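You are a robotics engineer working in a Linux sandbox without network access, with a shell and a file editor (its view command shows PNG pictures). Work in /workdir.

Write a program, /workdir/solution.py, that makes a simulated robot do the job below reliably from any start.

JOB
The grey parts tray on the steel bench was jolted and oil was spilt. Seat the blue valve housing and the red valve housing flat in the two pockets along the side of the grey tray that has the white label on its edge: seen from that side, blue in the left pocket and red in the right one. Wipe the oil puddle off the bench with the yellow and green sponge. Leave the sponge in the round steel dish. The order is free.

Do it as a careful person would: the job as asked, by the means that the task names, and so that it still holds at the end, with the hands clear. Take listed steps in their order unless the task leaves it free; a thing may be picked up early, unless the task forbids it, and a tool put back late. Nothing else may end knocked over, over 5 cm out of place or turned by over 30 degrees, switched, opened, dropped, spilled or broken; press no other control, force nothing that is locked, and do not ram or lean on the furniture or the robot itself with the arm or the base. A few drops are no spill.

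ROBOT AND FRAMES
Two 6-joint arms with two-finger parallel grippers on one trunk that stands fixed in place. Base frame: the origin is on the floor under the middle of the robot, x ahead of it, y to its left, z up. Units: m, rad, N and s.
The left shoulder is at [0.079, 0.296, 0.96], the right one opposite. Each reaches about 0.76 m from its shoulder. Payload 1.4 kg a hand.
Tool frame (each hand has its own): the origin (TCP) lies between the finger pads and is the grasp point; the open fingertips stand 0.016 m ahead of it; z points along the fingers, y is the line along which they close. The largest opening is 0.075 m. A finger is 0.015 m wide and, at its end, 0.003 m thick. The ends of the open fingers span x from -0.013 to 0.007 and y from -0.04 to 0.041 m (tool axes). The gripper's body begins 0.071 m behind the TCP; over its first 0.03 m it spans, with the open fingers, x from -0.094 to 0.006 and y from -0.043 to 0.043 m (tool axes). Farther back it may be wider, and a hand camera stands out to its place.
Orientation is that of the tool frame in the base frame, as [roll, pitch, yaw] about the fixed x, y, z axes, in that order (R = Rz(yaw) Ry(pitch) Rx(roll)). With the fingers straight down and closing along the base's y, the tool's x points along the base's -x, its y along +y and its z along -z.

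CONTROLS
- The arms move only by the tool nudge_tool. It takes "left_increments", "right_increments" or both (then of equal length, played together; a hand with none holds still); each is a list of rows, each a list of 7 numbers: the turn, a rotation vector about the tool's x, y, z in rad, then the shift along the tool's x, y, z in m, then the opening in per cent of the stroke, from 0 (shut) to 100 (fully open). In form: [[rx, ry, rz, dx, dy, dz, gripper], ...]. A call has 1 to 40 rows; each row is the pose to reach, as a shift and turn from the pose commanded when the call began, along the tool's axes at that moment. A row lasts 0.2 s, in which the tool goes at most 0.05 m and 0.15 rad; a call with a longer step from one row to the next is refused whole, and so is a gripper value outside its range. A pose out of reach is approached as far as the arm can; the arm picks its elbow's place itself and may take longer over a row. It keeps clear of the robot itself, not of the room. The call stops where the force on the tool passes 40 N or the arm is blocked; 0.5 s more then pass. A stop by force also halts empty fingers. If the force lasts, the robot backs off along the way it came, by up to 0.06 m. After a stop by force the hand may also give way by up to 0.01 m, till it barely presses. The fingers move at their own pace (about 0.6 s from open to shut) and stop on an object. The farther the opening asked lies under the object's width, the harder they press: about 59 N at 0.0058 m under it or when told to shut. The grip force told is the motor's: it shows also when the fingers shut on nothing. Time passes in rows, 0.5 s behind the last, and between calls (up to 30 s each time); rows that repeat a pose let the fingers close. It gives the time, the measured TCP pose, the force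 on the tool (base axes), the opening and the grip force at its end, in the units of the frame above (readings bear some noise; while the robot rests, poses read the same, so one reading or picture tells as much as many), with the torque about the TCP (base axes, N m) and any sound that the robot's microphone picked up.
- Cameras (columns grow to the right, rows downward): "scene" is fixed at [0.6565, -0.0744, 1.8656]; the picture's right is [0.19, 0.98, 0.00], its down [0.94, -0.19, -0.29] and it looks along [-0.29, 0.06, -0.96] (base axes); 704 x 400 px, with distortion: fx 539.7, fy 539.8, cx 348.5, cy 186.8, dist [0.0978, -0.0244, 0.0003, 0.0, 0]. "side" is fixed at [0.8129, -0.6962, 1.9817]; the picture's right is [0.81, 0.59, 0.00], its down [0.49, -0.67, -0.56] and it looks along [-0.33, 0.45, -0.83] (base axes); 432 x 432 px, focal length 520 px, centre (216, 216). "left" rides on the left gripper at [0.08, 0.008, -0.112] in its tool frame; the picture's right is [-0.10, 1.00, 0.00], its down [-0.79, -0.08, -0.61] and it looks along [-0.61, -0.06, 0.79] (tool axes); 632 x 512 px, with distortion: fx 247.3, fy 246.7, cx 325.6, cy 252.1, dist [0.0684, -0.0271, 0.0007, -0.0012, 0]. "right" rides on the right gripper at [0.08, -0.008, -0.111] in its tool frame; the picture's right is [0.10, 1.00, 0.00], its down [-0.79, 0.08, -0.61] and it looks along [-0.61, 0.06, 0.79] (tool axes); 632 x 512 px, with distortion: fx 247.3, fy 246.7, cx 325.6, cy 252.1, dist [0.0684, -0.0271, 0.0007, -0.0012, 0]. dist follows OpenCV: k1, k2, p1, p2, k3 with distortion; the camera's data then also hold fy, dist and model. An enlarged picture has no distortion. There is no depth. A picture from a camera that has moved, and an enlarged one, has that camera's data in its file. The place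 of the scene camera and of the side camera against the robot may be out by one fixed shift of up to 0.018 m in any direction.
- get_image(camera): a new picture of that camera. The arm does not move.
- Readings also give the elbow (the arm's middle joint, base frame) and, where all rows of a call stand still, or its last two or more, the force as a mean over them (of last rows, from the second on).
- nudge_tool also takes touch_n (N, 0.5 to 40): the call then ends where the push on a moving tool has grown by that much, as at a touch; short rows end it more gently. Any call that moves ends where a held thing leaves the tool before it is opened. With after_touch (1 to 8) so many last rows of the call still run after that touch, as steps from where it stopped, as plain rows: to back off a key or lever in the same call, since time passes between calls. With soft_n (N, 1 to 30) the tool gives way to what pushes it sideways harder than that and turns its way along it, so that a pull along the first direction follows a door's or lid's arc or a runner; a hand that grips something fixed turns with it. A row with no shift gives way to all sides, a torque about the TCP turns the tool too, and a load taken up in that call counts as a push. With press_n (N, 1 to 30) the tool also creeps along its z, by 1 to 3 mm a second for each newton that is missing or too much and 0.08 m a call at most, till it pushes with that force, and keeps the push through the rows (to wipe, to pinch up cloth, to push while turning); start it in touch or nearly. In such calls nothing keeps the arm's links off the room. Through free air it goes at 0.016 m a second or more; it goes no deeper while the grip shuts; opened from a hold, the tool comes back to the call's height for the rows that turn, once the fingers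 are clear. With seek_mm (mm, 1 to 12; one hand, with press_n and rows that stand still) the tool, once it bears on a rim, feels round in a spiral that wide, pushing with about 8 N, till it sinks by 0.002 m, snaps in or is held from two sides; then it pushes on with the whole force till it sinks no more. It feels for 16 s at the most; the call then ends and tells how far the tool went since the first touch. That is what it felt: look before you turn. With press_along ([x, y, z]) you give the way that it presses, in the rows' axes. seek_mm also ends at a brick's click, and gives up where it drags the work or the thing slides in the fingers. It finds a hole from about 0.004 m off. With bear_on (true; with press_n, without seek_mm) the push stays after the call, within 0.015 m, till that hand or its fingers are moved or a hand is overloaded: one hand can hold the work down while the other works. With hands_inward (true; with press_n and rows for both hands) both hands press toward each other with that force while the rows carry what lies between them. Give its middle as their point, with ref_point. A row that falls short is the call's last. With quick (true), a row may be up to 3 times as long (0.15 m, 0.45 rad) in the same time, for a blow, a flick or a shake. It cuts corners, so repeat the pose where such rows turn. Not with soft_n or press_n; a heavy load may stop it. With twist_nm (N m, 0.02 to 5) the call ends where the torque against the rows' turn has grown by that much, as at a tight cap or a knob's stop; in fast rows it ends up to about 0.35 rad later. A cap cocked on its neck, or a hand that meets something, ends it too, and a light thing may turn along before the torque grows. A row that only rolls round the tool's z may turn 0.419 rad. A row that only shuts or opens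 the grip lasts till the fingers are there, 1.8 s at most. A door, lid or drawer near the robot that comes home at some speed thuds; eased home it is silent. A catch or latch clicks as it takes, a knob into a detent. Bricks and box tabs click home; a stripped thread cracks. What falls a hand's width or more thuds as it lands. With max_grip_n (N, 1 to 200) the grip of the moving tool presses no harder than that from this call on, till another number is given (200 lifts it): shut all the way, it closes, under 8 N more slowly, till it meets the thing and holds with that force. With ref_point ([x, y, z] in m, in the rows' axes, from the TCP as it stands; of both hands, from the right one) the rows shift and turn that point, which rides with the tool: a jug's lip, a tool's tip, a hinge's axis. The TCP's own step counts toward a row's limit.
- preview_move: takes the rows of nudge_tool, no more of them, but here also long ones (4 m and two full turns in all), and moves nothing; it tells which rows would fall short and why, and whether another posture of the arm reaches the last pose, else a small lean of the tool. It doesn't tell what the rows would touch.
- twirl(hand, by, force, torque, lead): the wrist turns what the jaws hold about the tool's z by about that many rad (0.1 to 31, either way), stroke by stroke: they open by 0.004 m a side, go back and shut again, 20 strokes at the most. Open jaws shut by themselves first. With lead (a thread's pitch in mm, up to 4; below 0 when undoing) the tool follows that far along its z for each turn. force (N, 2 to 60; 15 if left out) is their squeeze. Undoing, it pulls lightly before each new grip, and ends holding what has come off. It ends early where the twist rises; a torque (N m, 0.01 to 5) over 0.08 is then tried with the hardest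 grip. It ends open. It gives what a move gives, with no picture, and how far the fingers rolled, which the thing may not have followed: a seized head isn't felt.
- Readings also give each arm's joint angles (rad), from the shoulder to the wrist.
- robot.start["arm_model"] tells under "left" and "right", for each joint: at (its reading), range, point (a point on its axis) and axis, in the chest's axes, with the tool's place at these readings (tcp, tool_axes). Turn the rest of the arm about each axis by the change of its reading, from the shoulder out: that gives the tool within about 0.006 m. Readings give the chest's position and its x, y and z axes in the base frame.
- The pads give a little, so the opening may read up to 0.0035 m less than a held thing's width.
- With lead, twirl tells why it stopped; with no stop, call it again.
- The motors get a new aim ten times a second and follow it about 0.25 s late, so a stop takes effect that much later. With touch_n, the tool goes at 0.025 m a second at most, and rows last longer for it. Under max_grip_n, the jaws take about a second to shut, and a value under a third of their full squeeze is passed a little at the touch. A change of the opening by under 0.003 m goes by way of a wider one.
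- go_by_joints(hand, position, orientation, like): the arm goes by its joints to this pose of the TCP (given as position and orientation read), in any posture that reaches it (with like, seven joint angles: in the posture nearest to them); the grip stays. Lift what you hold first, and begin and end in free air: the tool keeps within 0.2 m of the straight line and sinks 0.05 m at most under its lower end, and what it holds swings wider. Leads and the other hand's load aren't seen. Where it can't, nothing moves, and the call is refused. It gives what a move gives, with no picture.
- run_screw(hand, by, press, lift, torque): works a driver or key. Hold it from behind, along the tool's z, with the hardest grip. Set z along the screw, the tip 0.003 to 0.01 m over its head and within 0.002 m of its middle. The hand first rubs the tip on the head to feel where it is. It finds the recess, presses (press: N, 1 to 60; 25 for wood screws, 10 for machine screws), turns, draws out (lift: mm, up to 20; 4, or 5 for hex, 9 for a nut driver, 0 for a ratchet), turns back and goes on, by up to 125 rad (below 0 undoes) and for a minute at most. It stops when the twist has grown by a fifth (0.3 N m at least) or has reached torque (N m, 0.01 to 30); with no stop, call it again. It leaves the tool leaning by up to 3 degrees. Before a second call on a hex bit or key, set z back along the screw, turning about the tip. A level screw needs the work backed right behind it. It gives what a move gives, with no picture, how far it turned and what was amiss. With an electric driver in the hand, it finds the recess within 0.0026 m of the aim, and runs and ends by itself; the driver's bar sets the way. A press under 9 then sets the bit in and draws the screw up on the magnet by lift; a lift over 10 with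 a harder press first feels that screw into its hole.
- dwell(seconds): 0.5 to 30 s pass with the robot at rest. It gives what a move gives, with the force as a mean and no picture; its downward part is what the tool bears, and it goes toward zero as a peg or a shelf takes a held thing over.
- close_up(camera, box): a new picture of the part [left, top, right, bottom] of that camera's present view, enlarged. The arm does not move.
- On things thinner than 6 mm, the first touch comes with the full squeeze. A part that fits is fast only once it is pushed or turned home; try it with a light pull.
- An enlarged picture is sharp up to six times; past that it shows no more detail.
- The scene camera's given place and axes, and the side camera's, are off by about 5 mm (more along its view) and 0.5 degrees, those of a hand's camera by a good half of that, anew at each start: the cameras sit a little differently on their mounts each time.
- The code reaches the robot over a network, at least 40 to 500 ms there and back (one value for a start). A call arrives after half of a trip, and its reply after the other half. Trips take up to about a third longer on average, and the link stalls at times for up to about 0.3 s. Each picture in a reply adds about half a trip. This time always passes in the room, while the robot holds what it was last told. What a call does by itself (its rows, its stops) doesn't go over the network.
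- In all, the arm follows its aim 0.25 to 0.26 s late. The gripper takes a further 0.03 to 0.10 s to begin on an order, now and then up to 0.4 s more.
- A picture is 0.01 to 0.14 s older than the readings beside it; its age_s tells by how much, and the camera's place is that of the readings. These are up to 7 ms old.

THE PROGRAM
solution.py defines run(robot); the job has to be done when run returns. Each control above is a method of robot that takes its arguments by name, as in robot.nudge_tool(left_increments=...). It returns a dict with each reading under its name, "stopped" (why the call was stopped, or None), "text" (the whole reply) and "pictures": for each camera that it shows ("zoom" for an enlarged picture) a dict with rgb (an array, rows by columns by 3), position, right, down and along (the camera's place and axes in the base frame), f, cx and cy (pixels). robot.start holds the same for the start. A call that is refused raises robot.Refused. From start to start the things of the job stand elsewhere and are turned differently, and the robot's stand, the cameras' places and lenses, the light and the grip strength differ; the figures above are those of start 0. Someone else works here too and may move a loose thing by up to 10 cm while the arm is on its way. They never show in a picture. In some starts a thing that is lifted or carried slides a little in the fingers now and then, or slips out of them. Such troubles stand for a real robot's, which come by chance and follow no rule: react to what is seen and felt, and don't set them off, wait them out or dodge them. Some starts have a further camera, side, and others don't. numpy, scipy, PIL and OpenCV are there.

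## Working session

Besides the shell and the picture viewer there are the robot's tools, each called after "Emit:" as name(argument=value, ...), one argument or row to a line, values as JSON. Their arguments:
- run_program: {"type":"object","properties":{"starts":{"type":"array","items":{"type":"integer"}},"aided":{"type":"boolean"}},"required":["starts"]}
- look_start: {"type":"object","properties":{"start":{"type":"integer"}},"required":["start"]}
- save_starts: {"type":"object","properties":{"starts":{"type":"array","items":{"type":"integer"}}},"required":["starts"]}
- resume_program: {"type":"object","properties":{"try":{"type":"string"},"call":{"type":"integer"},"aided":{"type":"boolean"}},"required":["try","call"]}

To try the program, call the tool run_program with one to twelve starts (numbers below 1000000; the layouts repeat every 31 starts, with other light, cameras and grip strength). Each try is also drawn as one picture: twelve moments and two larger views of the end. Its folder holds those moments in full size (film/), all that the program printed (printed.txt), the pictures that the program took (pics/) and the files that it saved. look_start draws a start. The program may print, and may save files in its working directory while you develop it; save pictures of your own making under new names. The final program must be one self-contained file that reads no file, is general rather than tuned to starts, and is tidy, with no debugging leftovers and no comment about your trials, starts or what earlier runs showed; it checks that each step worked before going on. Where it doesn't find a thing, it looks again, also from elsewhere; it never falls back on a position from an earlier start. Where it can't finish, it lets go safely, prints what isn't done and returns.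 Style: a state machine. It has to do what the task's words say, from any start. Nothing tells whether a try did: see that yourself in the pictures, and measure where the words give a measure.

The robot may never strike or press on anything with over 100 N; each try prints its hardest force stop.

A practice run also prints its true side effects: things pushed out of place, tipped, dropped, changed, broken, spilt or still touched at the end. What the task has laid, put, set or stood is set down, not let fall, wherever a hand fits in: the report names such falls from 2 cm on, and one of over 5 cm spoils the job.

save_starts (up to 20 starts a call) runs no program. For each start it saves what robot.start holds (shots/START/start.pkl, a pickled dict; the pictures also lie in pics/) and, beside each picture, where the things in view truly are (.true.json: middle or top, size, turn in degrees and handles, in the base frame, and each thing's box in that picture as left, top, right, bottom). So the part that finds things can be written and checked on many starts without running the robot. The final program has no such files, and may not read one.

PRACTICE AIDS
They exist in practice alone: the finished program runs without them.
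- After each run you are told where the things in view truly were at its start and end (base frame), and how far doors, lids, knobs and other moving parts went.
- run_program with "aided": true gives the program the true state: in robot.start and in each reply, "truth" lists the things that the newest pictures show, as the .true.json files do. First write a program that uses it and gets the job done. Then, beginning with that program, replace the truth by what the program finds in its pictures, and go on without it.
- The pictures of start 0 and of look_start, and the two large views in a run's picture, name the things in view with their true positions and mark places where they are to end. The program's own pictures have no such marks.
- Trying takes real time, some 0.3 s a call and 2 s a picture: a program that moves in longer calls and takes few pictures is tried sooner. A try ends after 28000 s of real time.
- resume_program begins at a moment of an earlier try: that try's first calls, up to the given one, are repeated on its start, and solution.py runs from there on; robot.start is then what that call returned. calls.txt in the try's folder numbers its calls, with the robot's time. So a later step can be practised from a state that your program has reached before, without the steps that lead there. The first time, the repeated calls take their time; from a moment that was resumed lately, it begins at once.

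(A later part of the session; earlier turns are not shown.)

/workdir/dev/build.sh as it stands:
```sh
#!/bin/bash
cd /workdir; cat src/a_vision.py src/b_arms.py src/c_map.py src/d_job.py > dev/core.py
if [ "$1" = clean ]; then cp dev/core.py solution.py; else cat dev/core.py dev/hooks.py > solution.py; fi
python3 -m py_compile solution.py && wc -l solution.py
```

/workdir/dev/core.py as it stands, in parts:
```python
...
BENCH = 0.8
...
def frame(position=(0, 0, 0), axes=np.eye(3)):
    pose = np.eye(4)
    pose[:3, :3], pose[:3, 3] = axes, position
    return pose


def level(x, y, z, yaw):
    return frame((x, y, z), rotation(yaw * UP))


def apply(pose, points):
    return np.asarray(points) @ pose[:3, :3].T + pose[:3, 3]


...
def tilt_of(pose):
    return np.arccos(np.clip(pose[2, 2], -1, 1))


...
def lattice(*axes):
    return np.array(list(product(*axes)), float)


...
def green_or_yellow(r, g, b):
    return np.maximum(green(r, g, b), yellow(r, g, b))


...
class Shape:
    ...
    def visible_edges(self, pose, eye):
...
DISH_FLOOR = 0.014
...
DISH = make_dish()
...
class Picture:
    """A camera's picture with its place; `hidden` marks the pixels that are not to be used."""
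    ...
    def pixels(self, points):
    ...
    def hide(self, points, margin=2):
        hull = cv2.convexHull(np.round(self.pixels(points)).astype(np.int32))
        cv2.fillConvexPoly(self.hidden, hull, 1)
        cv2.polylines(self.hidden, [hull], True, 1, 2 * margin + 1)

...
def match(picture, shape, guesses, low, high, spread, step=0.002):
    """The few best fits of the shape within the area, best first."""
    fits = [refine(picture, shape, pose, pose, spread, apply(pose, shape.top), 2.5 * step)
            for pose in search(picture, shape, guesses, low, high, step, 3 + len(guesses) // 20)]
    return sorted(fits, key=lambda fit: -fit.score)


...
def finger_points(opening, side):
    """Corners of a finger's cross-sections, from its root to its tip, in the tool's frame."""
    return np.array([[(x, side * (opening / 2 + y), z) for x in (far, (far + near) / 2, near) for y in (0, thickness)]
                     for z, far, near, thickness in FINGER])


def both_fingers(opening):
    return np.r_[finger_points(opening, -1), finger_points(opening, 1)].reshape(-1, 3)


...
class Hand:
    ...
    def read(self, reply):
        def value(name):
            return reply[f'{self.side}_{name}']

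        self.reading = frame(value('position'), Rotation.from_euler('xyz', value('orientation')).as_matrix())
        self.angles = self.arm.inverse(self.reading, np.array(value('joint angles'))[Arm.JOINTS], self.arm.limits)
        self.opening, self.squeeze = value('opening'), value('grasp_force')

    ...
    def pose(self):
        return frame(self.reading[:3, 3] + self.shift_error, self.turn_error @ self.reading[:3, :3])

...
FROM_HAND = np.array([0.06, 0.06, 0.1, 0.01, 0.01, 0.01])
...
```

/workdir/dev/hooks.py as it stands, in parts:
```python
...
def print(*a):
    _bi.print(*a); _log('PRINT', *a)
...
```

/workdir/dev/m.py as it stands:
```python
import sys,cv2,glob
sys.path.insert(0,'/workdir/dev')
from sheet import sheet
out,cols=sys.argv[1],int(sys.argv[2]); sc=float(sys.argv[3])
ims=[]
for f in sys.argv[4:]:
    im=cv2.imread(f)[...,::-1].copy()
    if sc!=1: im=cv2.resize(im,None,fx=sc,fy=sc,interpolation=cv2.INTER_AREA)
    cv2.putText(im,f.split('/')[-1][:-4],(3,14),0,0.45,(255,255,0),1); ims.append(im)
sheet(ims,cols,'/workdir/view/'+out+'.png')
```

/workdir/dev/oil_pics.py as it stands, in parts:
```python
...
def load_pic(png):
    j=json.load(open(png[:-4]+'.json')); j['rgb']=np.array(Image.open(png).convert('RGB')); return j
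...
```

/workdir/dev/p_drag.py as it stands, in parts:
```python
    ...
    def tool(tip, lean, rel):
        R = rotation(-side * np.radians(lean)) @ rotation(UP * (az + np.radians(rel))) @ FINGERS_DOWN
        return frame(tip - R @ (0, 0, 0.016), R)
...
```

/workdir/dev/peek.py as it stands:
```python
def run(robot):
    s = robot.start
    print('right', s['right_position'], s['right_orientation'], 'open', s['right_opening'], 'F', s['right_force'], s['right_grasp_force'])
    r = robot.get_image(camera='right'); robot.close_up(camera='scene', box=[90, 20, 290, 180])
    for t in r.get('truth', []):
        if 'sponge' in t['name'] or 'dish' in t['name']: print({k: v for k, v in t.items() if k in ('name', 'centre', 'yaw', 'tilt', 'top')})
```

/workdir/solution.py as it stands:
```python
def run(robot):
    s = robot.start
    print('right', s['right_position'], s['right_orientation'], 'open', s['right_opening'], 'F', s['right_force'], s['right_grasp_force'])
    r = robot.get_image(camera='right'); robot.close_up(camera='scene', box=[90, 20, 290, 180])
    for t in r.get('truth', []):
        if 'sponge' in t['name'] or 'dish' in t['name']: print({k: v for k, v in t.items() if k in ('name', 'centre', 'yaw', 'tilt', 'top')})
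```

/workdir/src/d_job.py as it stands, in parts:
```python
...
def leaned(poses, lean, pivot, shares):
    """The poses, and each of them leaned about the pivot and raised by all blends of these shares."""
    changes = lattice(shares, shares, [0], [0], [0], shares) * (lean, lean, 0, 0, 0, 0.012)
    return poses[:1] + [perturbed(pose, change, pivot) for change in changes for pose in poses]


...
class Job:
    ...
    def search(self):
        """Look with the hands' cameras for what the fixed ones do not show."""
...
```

```bash
cd /workdir && dev/build.sh clean && ls runs/036_start205/pics runs/037_start205/pics | tail -20 | tr '\n' ' '; F=""; for r in 036 037 038; do F="$F $(ls runs/${r}_start205/pics/*_right.png | tail -1)"; done; for r in 036 037 038; do F="$F $(ls runs/${r}_start205/pics/*_zoom.png | tail -1)"; done; python3 dev/m.py s205b 3 0.75 $F
```

```text
1709 solution.py
runs/036_start205/pics: 157_right.json 157_right.png 159_zoom.json 159_zoom.png  runs/037_start205/pics: 160_right.json 160_right.png 161_zoom.json 161_zoom.png 
```

View /workdir/view/s205b.png

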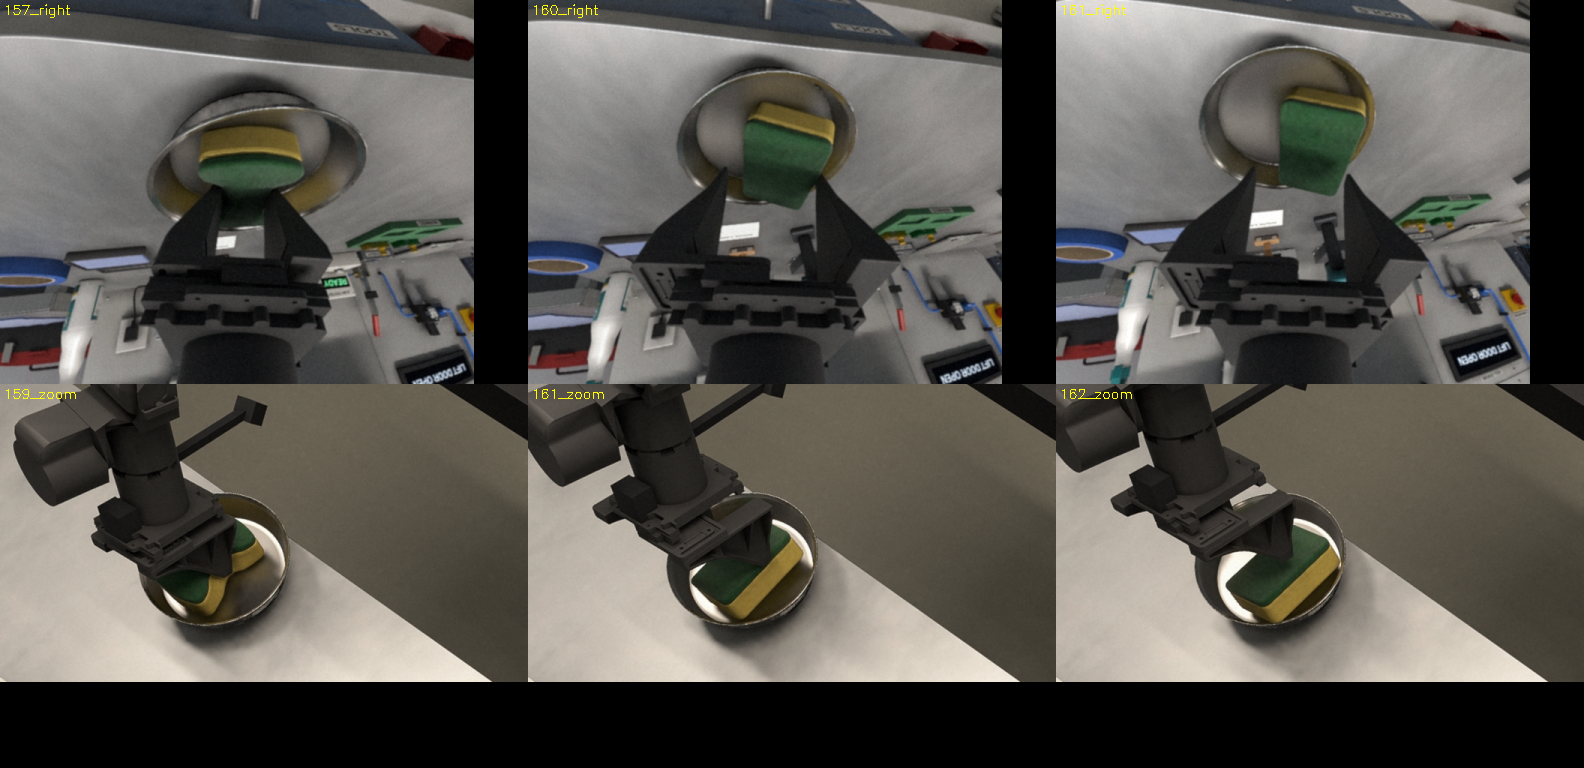

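```bash
cd /workdir && cp dev/peek.py solution.py
```

```text
(no output)
```

Emit:
resume_program(
  try="035_start205",
  call=133,
  aided=true,
)

```text
start 205: the program ran to its end; ended at 187 s after 2 calls; force stops 0; side effects: screw dish is still touched; sponge is still touched; picture: runs/039_start205/film.png
truly, at the start (base frame, m): valve housing middle [0.475, 0.08, 0.811], turned -49.0 degrees; grey tray first pocket top [0.524, 0.327, 0.808], turned -90.0 degrees; valve housing middle [0.59, 0.094, 0.811], turned -38.0 degrees; grey tray second pocket top [0.524, 0.233, 0.808], turned -90.0 degrees; sponge middle [0.469, -0.012, 0.816]; screw dish top [0.487, -0.319, 0.814], turned 89.0 degrees; steel parts dish middle [0.487, -0.319, 0.821], turned 89.0 degrees; part tray middle [0.56, 0.28, 0.808], turned -90.0 degrees; valve housing middle [0.596, 0.233, 0.819], turned -90.0 degrees; valve housing middle [0.596, 0.327, 0.819], turned -90.0 degrees
truly, at the end (base frame, m): valve housing middle [0.521, 0.327, 0.819], turned -90.0 degrees; grey tray first pocket top [0.524, 0.327, 0.808], turned -90.0 degrees; valve housing middle [0.527, 0.235, 0.819], turned -90.0 degrees; grey tray second pocket top [0.524, 0.233, 0.808], turned -90.0 degrees; sponge middle [0.492, -0.313, 0.83]; screw dish top [0.487, -0.319, 0.814], turned 90.0 degrees; steel parts dish middle [0.487, -0.319, 0.821], turned 90.0 degrees; tools drawer middle [0.583, -0.399, 0.647], slid to 0.0 (shut 0.0, open 0.4); route card middle [0.74, -0.37, 0.801], turned -87.0 degrees; code reader middle [0.774, -0.199, 0.883], turned -160.0 degrees; ink pad middle [0.78, -0.52, 0.808], turned -93.0 degrees; spares drawer middle [0.583, -0.399, 0.513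], slid to 0.0 (shut 0.0, open 0.4); rubber stamp middle [0.85, -0.34, 0.839], turned -86.0 degrees; masking tape middle [0.76, -0.655, 0.812], turned -90.0 degrees
truly, parts that move: tools drawer slides from 0 (shut) to 400 (open) mm: 0 at the start, 0 to 0 on the way, 0 at the end; spares drawer slides from 0 (shut) to 400 (open) mm: 0 at the start, 0 to 0 on the way, 0 at the end
right [0.4866, -0.3172, 0.8433] [2.925, 0.419, 3.08] open 0.0741 F [-2.7, 3.0, 11.9] 0.0
{'name': 'sponge', 'centre': [0.492, -0.313, 0.83]}
{'name': 'screw dish', 'top': [0.487, -0.319, 0.814], 'yaw': 90.0}
{'name': 'steel parts dish', 'centre': [0.487, -0.319, 0.821], 'yaw': 90.0, 'tilt': 0}
```

```bash
cd /workdir && dev/build.sh clean && python3 dev/m.py s205c 2 1.1 $(ls runs/036_start205/pics/*_right.png runs/039_start205/pics/*_right.png runs/036_start205/pics/*_zoom.png runs/039_start205/pics/*_zoom.png | sort -t_ -k3)
```

```text
1709 solution.py
```

View /workdir/view/s205c.png

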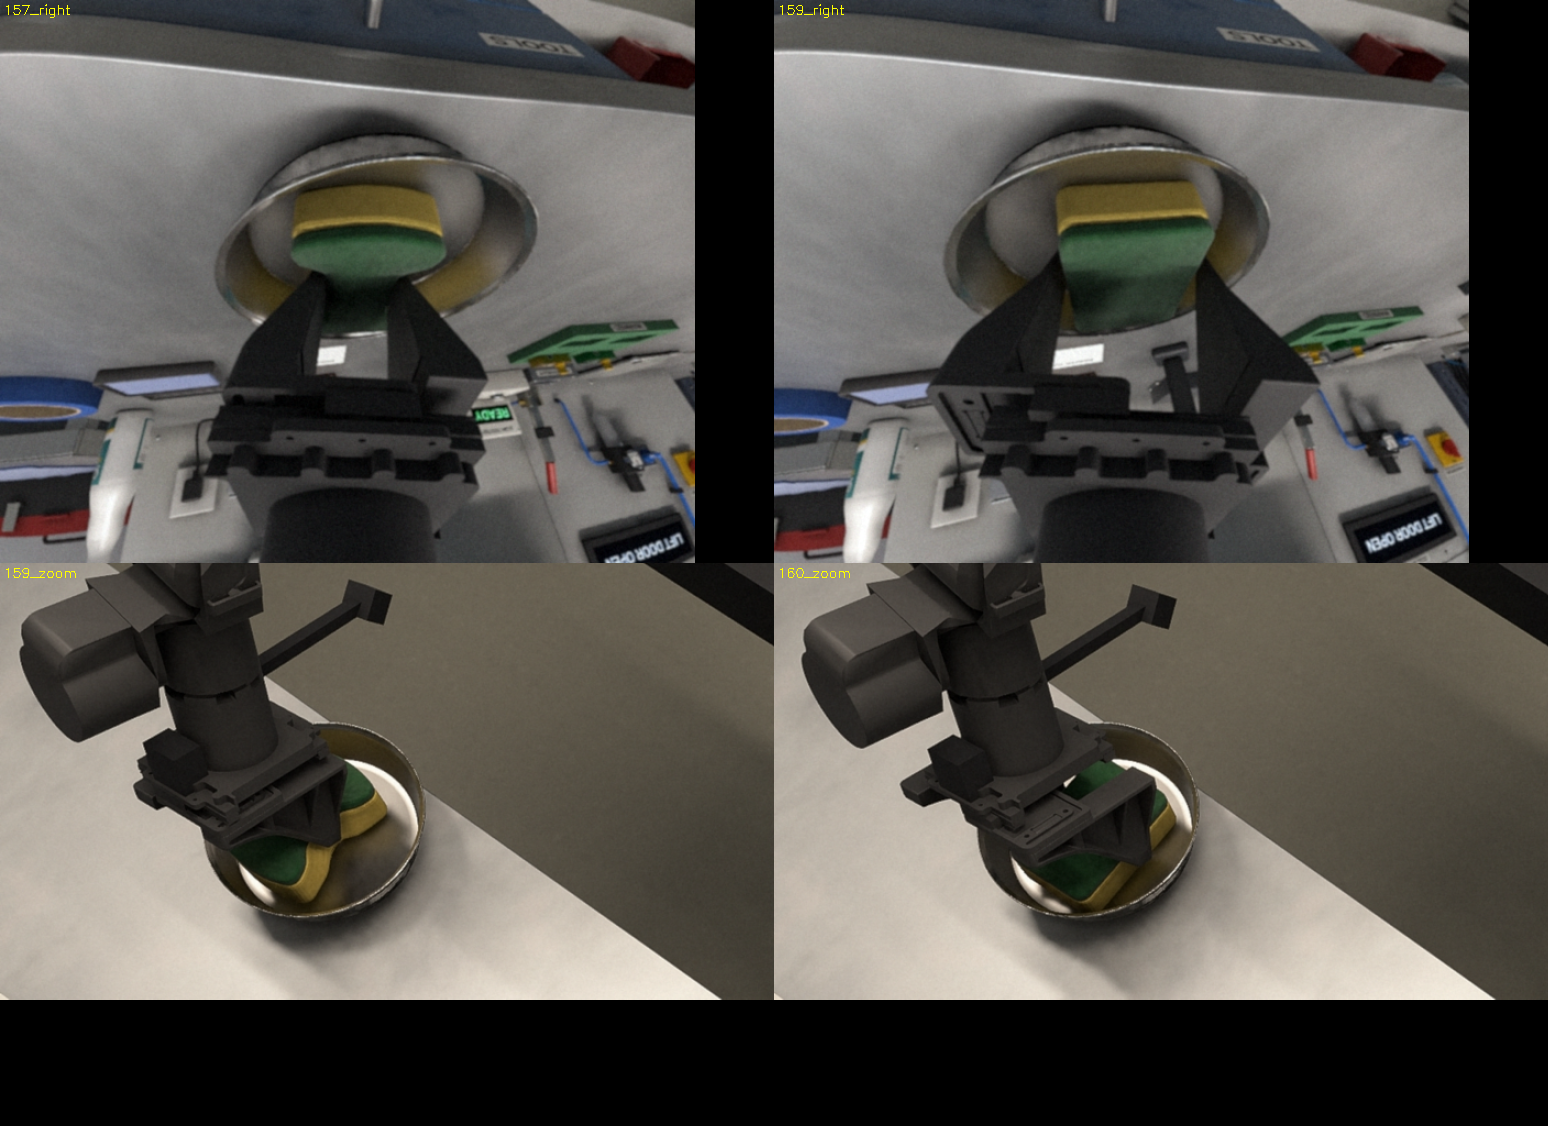

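```bash
cd /workdir && python3 - <<'EOF'
import glob,re
for d in sorted(glob.glob('runs/02[367]_*')):
    L=open(d+'/log.txt').read().split('\n')
    i=max(k for k,l in enumerate(L) if 'STATE STOW' in l); j=next(k for k in range(i,len(L)) if ' grip ' in L[k])
    err=[l for l in L[:j] if '   err right' in l][-2:]
    mv=L[j-1]; P=lambda s:[float(x) for x in re.search(r'\(([-\d.]+),([-\d.]+),([-\d.]+)\) yaw',s).groups()]
    a,b=P(mv),P(L[j]); plan=[l for l in L[:i] if 'plan right sponge' in l][-1]
    print(d[-3:],'z',a[2],re.search(r'tilt[\d.]+',mv).group(),re.search(r'miss \[.*?\]',mv).group(),re.search(r'F \[.*?\]',mv).group(),'shift',[round(y-x,1) for x,y in zip(a,b)],'err',[re.sub(r'\s+',' ',e.split('right')[1]) for e in err][-1], re.search(r'base [\d.]+',plan).group())
EOF
```

```text
124 z 845.9 tilt20.5 miss [ 0.1 -0.3  4.5] F [-6.7, 1.1, 2.9] shift [-0.2, -0.3, 1.6] err  [-1.9 0.8 2.1] [ 1.5 -0.8 -0.4] base 14.0
125 z 840.1 tilt0.2 miss [-1.8  0.6  0.1] F [0.7, -0.7, 2.2] shift [0.0, -0.5, -1.7] err  [19.6 -8.5 0.6] [-1.4 1.6 -2.8] base 0.0
126 z 846.4 tilt16.0 miss [ 0.  -1.1  4.3] F [-1.0, -0.1, 4.8] shift [-0.6, -0.5, 1.0] err  [-12.1 19.4 -0.1] [-1.6 0.4 -0.2] base 10.6
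127 z 845.8 tilt7.9 miss [-0.3 -0.3  5. ] F [-2.0, 0.3, 5.2] shift [-0.6, -0.4, 2.0] err  [ -8.9 -11.6 0. ] [ 0.5 2. -0.1] base 4.6
128 z 842.7 tilt15.7 miss [-0.3  0.2  1.2] F [1.9, -1.6, 2.5] shift [-1.4, 0.3, -2.8] err  [-9.2 -9. -1.6] [-2.4 2.2 0.2] base 10.6
129 z 842.0 tilt12.2 miss [-0.6  0.   2.2] F [-4.5, 0.5, 2.4] shift [-1.9, 0.5, -7.0] err  [ 1.3 -9.3 2.3] [ 1.8 -2.2 -1.5] base 7.4
130 z 845.1 tilt19.9 miss [ 0.3 -0.4  3.2] F [0.5, -0.2, 3.5] shift [-0.4, -0.2, -3.1] err  [-9.6 -3.3 1.6] [-1.1 1.9 -3. ] base 14.0
131 z 843.1 tilt0.3 miss [-0.5  0.2  4.6] F [-0.3, -1.4, 3.8] shift [-0.5, -0.4, 1.3] err  [-3.8 2.1 0.9] [-0.2 -1.9 -1.9] base 0.0
132 z 850.6 tilt3.6 miss [1.1 0.3 7.3] F [1.1, -0.2, 5.7] shift [0.3, -0.5, -4.8] err  [ 5.4 -24.1 9. ] [1.5 0.8 2.4] base 2.2
133 z 847.3 tilt12.4 miss [ 0.1 -0.6  4.7] F [-0.7, 0.1, 4.5] shift [-0.4, -0.3, 1.5] err  [-8.2 -0.6 0.8] [-1. -0.7 -1.3] base 7.4
134 z 843.6 tilt0.2 miss [-0.1 -0.1  2.5] F [-3.4, -0.3, 1.3] shift [-0.3, -0.3, -2.6] err  [-12.7 -1.3 3.3] [ 2. 1.1 -4. ] base 0.0
135 z 845.6 tilt0.1 miss [-0.7  0.4  3.6] F [8.5, -2.2, 4.7] shift [-0.1, -0.6, 2.5] err  [-18.9 -23.3 -0.2] [ 0.6 0.2 -3.3] base 10.0
136 z 843.2 tilt0.3 miss [-2.1  0.5  2.5] F [3.1, 0.1, 3.3] shift [1.9, -0.3, -0.2] err  [ 3.8 8. -1.5] [ 1.6 2.3 -6.7] base 0.0
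137 z 844.6 tilt20.1 miss [ 1.3 -0.9  4.4] F [-0.9, 0.0, 5.6] shift [-0.5, 0.4, -2.2] err  [ 9.6 10.2 3.7] [-0.9 -1.4 4.1] base 14.0
138 z 842.4 tilt7.8 miss [-0.5  0.1  3.5] F [2.1, -0.4, 3.5] shift [-0.4, -0.3, -2.2] err  [ -6. -13.5 0.5] [-0.3 1.4 5. ] base 4.6
139 z 843.6 tilt0.1 miss [-1.3 -0.3  2.1] F [1.6, -0.7, 2.9] shift [0.8, 0.0, -0.9] err  [ -2.8 -26. -0.2] [-0.3 -4.9 -0.1] base 0.0
140 z 843.8 tilt23.7 miss [ 0.2 -0.4  2.3] F [0.0, -0.8, 3.9] shift [-0.7, 0.2, -2.8] err  [12.2 -1.2 0.8] [ 0. 0.3 -0.8] base 17.8
141 z 844.4 tilt8.3 miss [ 1.2 -0.2  3.8] F [2.6, 0.3, 3.7] shift [-1.4, 0.3, -4.8] err  [-5.5 -8. 1.8] [ 3. -4.3 -3.8] base 4.6
142 z 844.8 tilt8.2 miss [-0.5  0.3  4.5] F [1.0, -1.0, 4.5] shift [0.0, 0.3, -5.9] err  [-7.6 -8.2 1.1] [ 1.6 -1.5 -6.3] base 4.6
143 z 844.2 tilt16.1 miss [-0.3 -0.2  4.1] F [-6.0, -0.1, 2.7] shift [1.1, -0.1, -3.3] err  [ 6.3 -1.4 -6.3] [-0. 4.5 -0.1] base 10.6
144 z 847.5 tilt16.2 miss [ 0.4 -0.8  5.7] F [-1.7, 1.6, 5.6] shift [-1.0, 0.6, -5.0] err  [ 0.2 -2. -1.8] [ 5.1 3.9 -2.5] base 10.6
145 z 843.2 tilt20.0 miss [ 0.3 -0.5  3.2] F [-0.1, -1.1, 5.0] shift [-0.3, -0.3, 0.4] err  [ 1.2 18.6 0.8] [ 0.8 3. -2.3] base 14.0
146 z 846.0 tilt0.1 miss [0.2 0.1 3.6] F [-1.6, -1.0, 4.1] shift [-0.1, -0.1, -4.3] err  [ -6.8 -12.9 0.3] [1.1 3.4 3.7] base 0.0
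147 z 845.8 tilt16.3 miss [ 0.5 -0.3  3.5] F [-0.2, 0.4, 3.9] shift [-1.2, -0.3, -4.5] err  [-0.7 -0. -1.8] [2.2 2. 1.8] base 10.6
148 z 843.9 tilt0.1 miss [-1.4  0.5  2.3] F [6.2, -2.3, 3.2] shift [-0.7, -0.1, 0.1] err  [ 2.1 -3. 0.7] [ 0.6 -1.6 1.2] base 0.0
149 z 844.3 tilt23.9 miss [ 1.  -0.2  2.9] F [-2.0, 0.3, 4.5] shift [-0.2, -0.1, 0.7] err  [-1.1 -0.9 -2.1] [1.4 3.1 1.2] base 17.8
150 z 842.5 tilt3.9 miss [ 0.1 -0.6  2.2] F [1.3, -0.2, 2.0] shift [-0.3, 0.1, -1.9] err  [-0.8 -3.7 1.7] [ 1.2 -1.1 2.1] base 2.2
151 z 843.8 tilt0.2 miss [-1.5 -0.4  4.4] F [3.0, -0.7, 5.8] shift [-0.4, -0.2, -7.3] err  [-14.5 -9.8 1.8] [-0.2 -3.5 -0.3] base 0.0
152 z 843.7 tilt0.1 miss [-1.2  0.2  3.6] F [3.5, -0.3, 4.0] shift [1.9, -0.6, -0.8] err  [-3.1 -3.3 0.8] [ 1.1 -0.1 -3.5] base 0.0
153 z 843.9 tilt0.2 miss [-0.5 -0.3  3.6] F [1.0, 0.1, 3.9] shift [-0.7, 0.0, -2.5] err  [7.5 9.2 0.8] [1.6 1.3 0.5] base 0.0
154 z 843.8 tilt0.3 miss [0.6 0.1 3. ] F [3.9, 0.5, 1.9] shift [-0.4, 0.3, -1.5] err  [3.2 4.9 0.1] [-0.3 2. 0.2] base 0.0
160 z 845.1 tilt12.4 miss [-0.1 -0.4  3.2] F [-0.9, 0.4, 2.8] shift [0.5, -0.4, -2.6] err  [-11.9 12. 2.6] [ 1.7 -2.4 -1.5] base 7.4
```

```bash
cd /workdir && cat > dev/t_205.py <<'EOF'
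import sys,glob; sys.path[:0]=['/workdir/dev']
from oil_pics import *
np.set_printoptions(precision=1,suppress=True)
def rd(p,o): return frame(p,Rotation.from_euler('xyz',o).as_matrix())
A=rd([0.4875,-0.3307,0.8394],[2.971,0.422,3.086]); pa=Picture(load_pic('/workdir/runs/036_start205/pics/157_right.png')); mount=inv(A)@pa.pose
dish=level(0.487,-0.319,BENCH,0); ims=[]
for f,op in (('035_start205/pics/148_right',.034),('036_start205/pics/157_right',.034),('039_start205/pics/159_right',.074),('037_start205/pics/160_right',.074),('038_start205/pics/161_right',.074)):
    p=Picture(load_pic(f'/workdir/runs/{f}.png')); tool=p.pose@inv(mount)
    for side in (-1,1):
        fg=finger_points(op,side)
        for part in (fg[:5],fg[4:]): p.hide(apply(tool,part.reshape(-1,3)))
    p.hide(apply(tool,lattice((-0.094,0.008),(-0.055,0.055),(-0.071,-0.13))))
    p.hidden[green_or_yellow(*p.rgb.transpose(2,0,1))>0.9]=1
    g=leaned([dish],0.08,tool[:3,3],(-1,0,1)); fits=match(p,DISH,g,dish[:2,3]-0.04,dish[:2,3]+0.04,FROM_HAND)
    for fit in fits[:3]:
        T=inv(fit.pose)@tool
        print(f[-9:],f's{fit.support:.2f}','tilt',round(np.degrees(tilt_of(fit.pose)),1),'read',(tool[:3,3]-dish[:3,3])*1000,'in dish',T[:3,3]*1000,'lowest tip over floor',round((apply(T,both_fingers(op))[:,2].min()-DISH_FLOOR)*1000,1),'z axis',np.degrees(T[:2,2]))
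    im=np.clip(p.rgb,0,255).astype(np.uint8).copy()
    for u in p.pixels(DISH.visible_edges(fits[0].pose,p.eye)[0]): cv2.circle(im,tuple(np.round(u).astype(int).tolist()),1,(255,0,255),-1)
    ims.append(im[40:340,150:520])
ims.append(0*ims[0]); cv2.imwrite('/workdir/view/t205.png',np.vstack([np.hstack(ims[:3]),np.hstack(ims[3:])])[...,::-1])
EOF
python3 dev/t_205.py
```

```text
148_right s0.74 tilt 6.0 read [-18.2 -18.8  94.2] in dish [-28.7 -17.   94.7] lowest tip over floor 64.1 z axis [15.5  2.4]
148_right s0.73 tilt 6.6 read [-18.2 -18.8  94.2] in dish [-28.4 -17.9  95.2] lowest tip over floor 64.4 z axis [14.8  2.7]
148_right s0.72 tilt 4.6 read [-18.2 -18.8  94.2] in dish [-29.6 -16.   93.6] lowest tip over floor 62.9 z axis [16.9  2.1]
157_right s0.68 tilt 3.5 read [  0.5 -11.7  39.4] in dish [ -9.1 -10.   37.6] lowest tip over floor 5.5 z axis [20.5  7.6]
157_right s0.68 tilt 3.5 read [  0.5 -11.7  39.4] in dish [ -9.1 -10.   37.6] lowest tip over floor 5.5 z axis [20.5  7.6]
157_right s0.63 tilt 3.7 read [  0.5 -11.7  39.4] in dish [-7.5 -7.9 37. ] lowest tip over floor 5.1 z axis [20.7  6.7]
159_right s0.92 tilt 4.5 read [-0.3  1.9 43.4] in dish [-9.1  6.2 39.6] lowest tip over floor 2.1 z axis [19.1 11.9]
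159_right s0.92 tilt 4.5 read [-0.3  1.9 43.4] in dish [-9.1  6.2 39.6] lowest tip over floor 2.1 z axis [19.1 11.9]
159_right s0.66 tilt 5.7 read [-0.3  1.9 43.4] in dish [-9.6  5.8 42.3] lowest tip over floor 5.8 z axis [18.4  9.7]
160_right s0.73 tilt 5.0 read [-5.1 -6.2 81.8] in dish [-15.6  -3.9  79.6] lowest tip over floor 44.7 z axis [17.3  7.3]
160_right s0.68 tilt 5.9 read [-5.1 -6.2 81.8] in dish [-17.   -5.6  82. ] lowest tip over floor 43.4 z axis [18.  12.5]
160_right s0.61 tilt 6.0 read [-5.1 -6.2 81.8] in dish [-13.4  -0.5  78.9] lowest tip over floor 44.9 z axis [17.1  5.6]
161_right s0.43 tilt 2.3 read [ -1.   -0.5 100.3] in dish [-10.3 -17.4 112. ] lowest tip over floor 74.6 z axis [24.1 11.8]
161_right s0.37 tilt 3.2 read [ -1.   -0.5 100.3] in dish [ -7.3  -9.8 111.9] lowest tip over floor 77.4 z axis [21.7  8. ]
161_right s0.35 tilt 3.2 read [ -1.   -0.5 100.3] in dish [-11.4 -15.4 112.2] lowest tip over floor 75.4 z axis [25.9 10.5]
```

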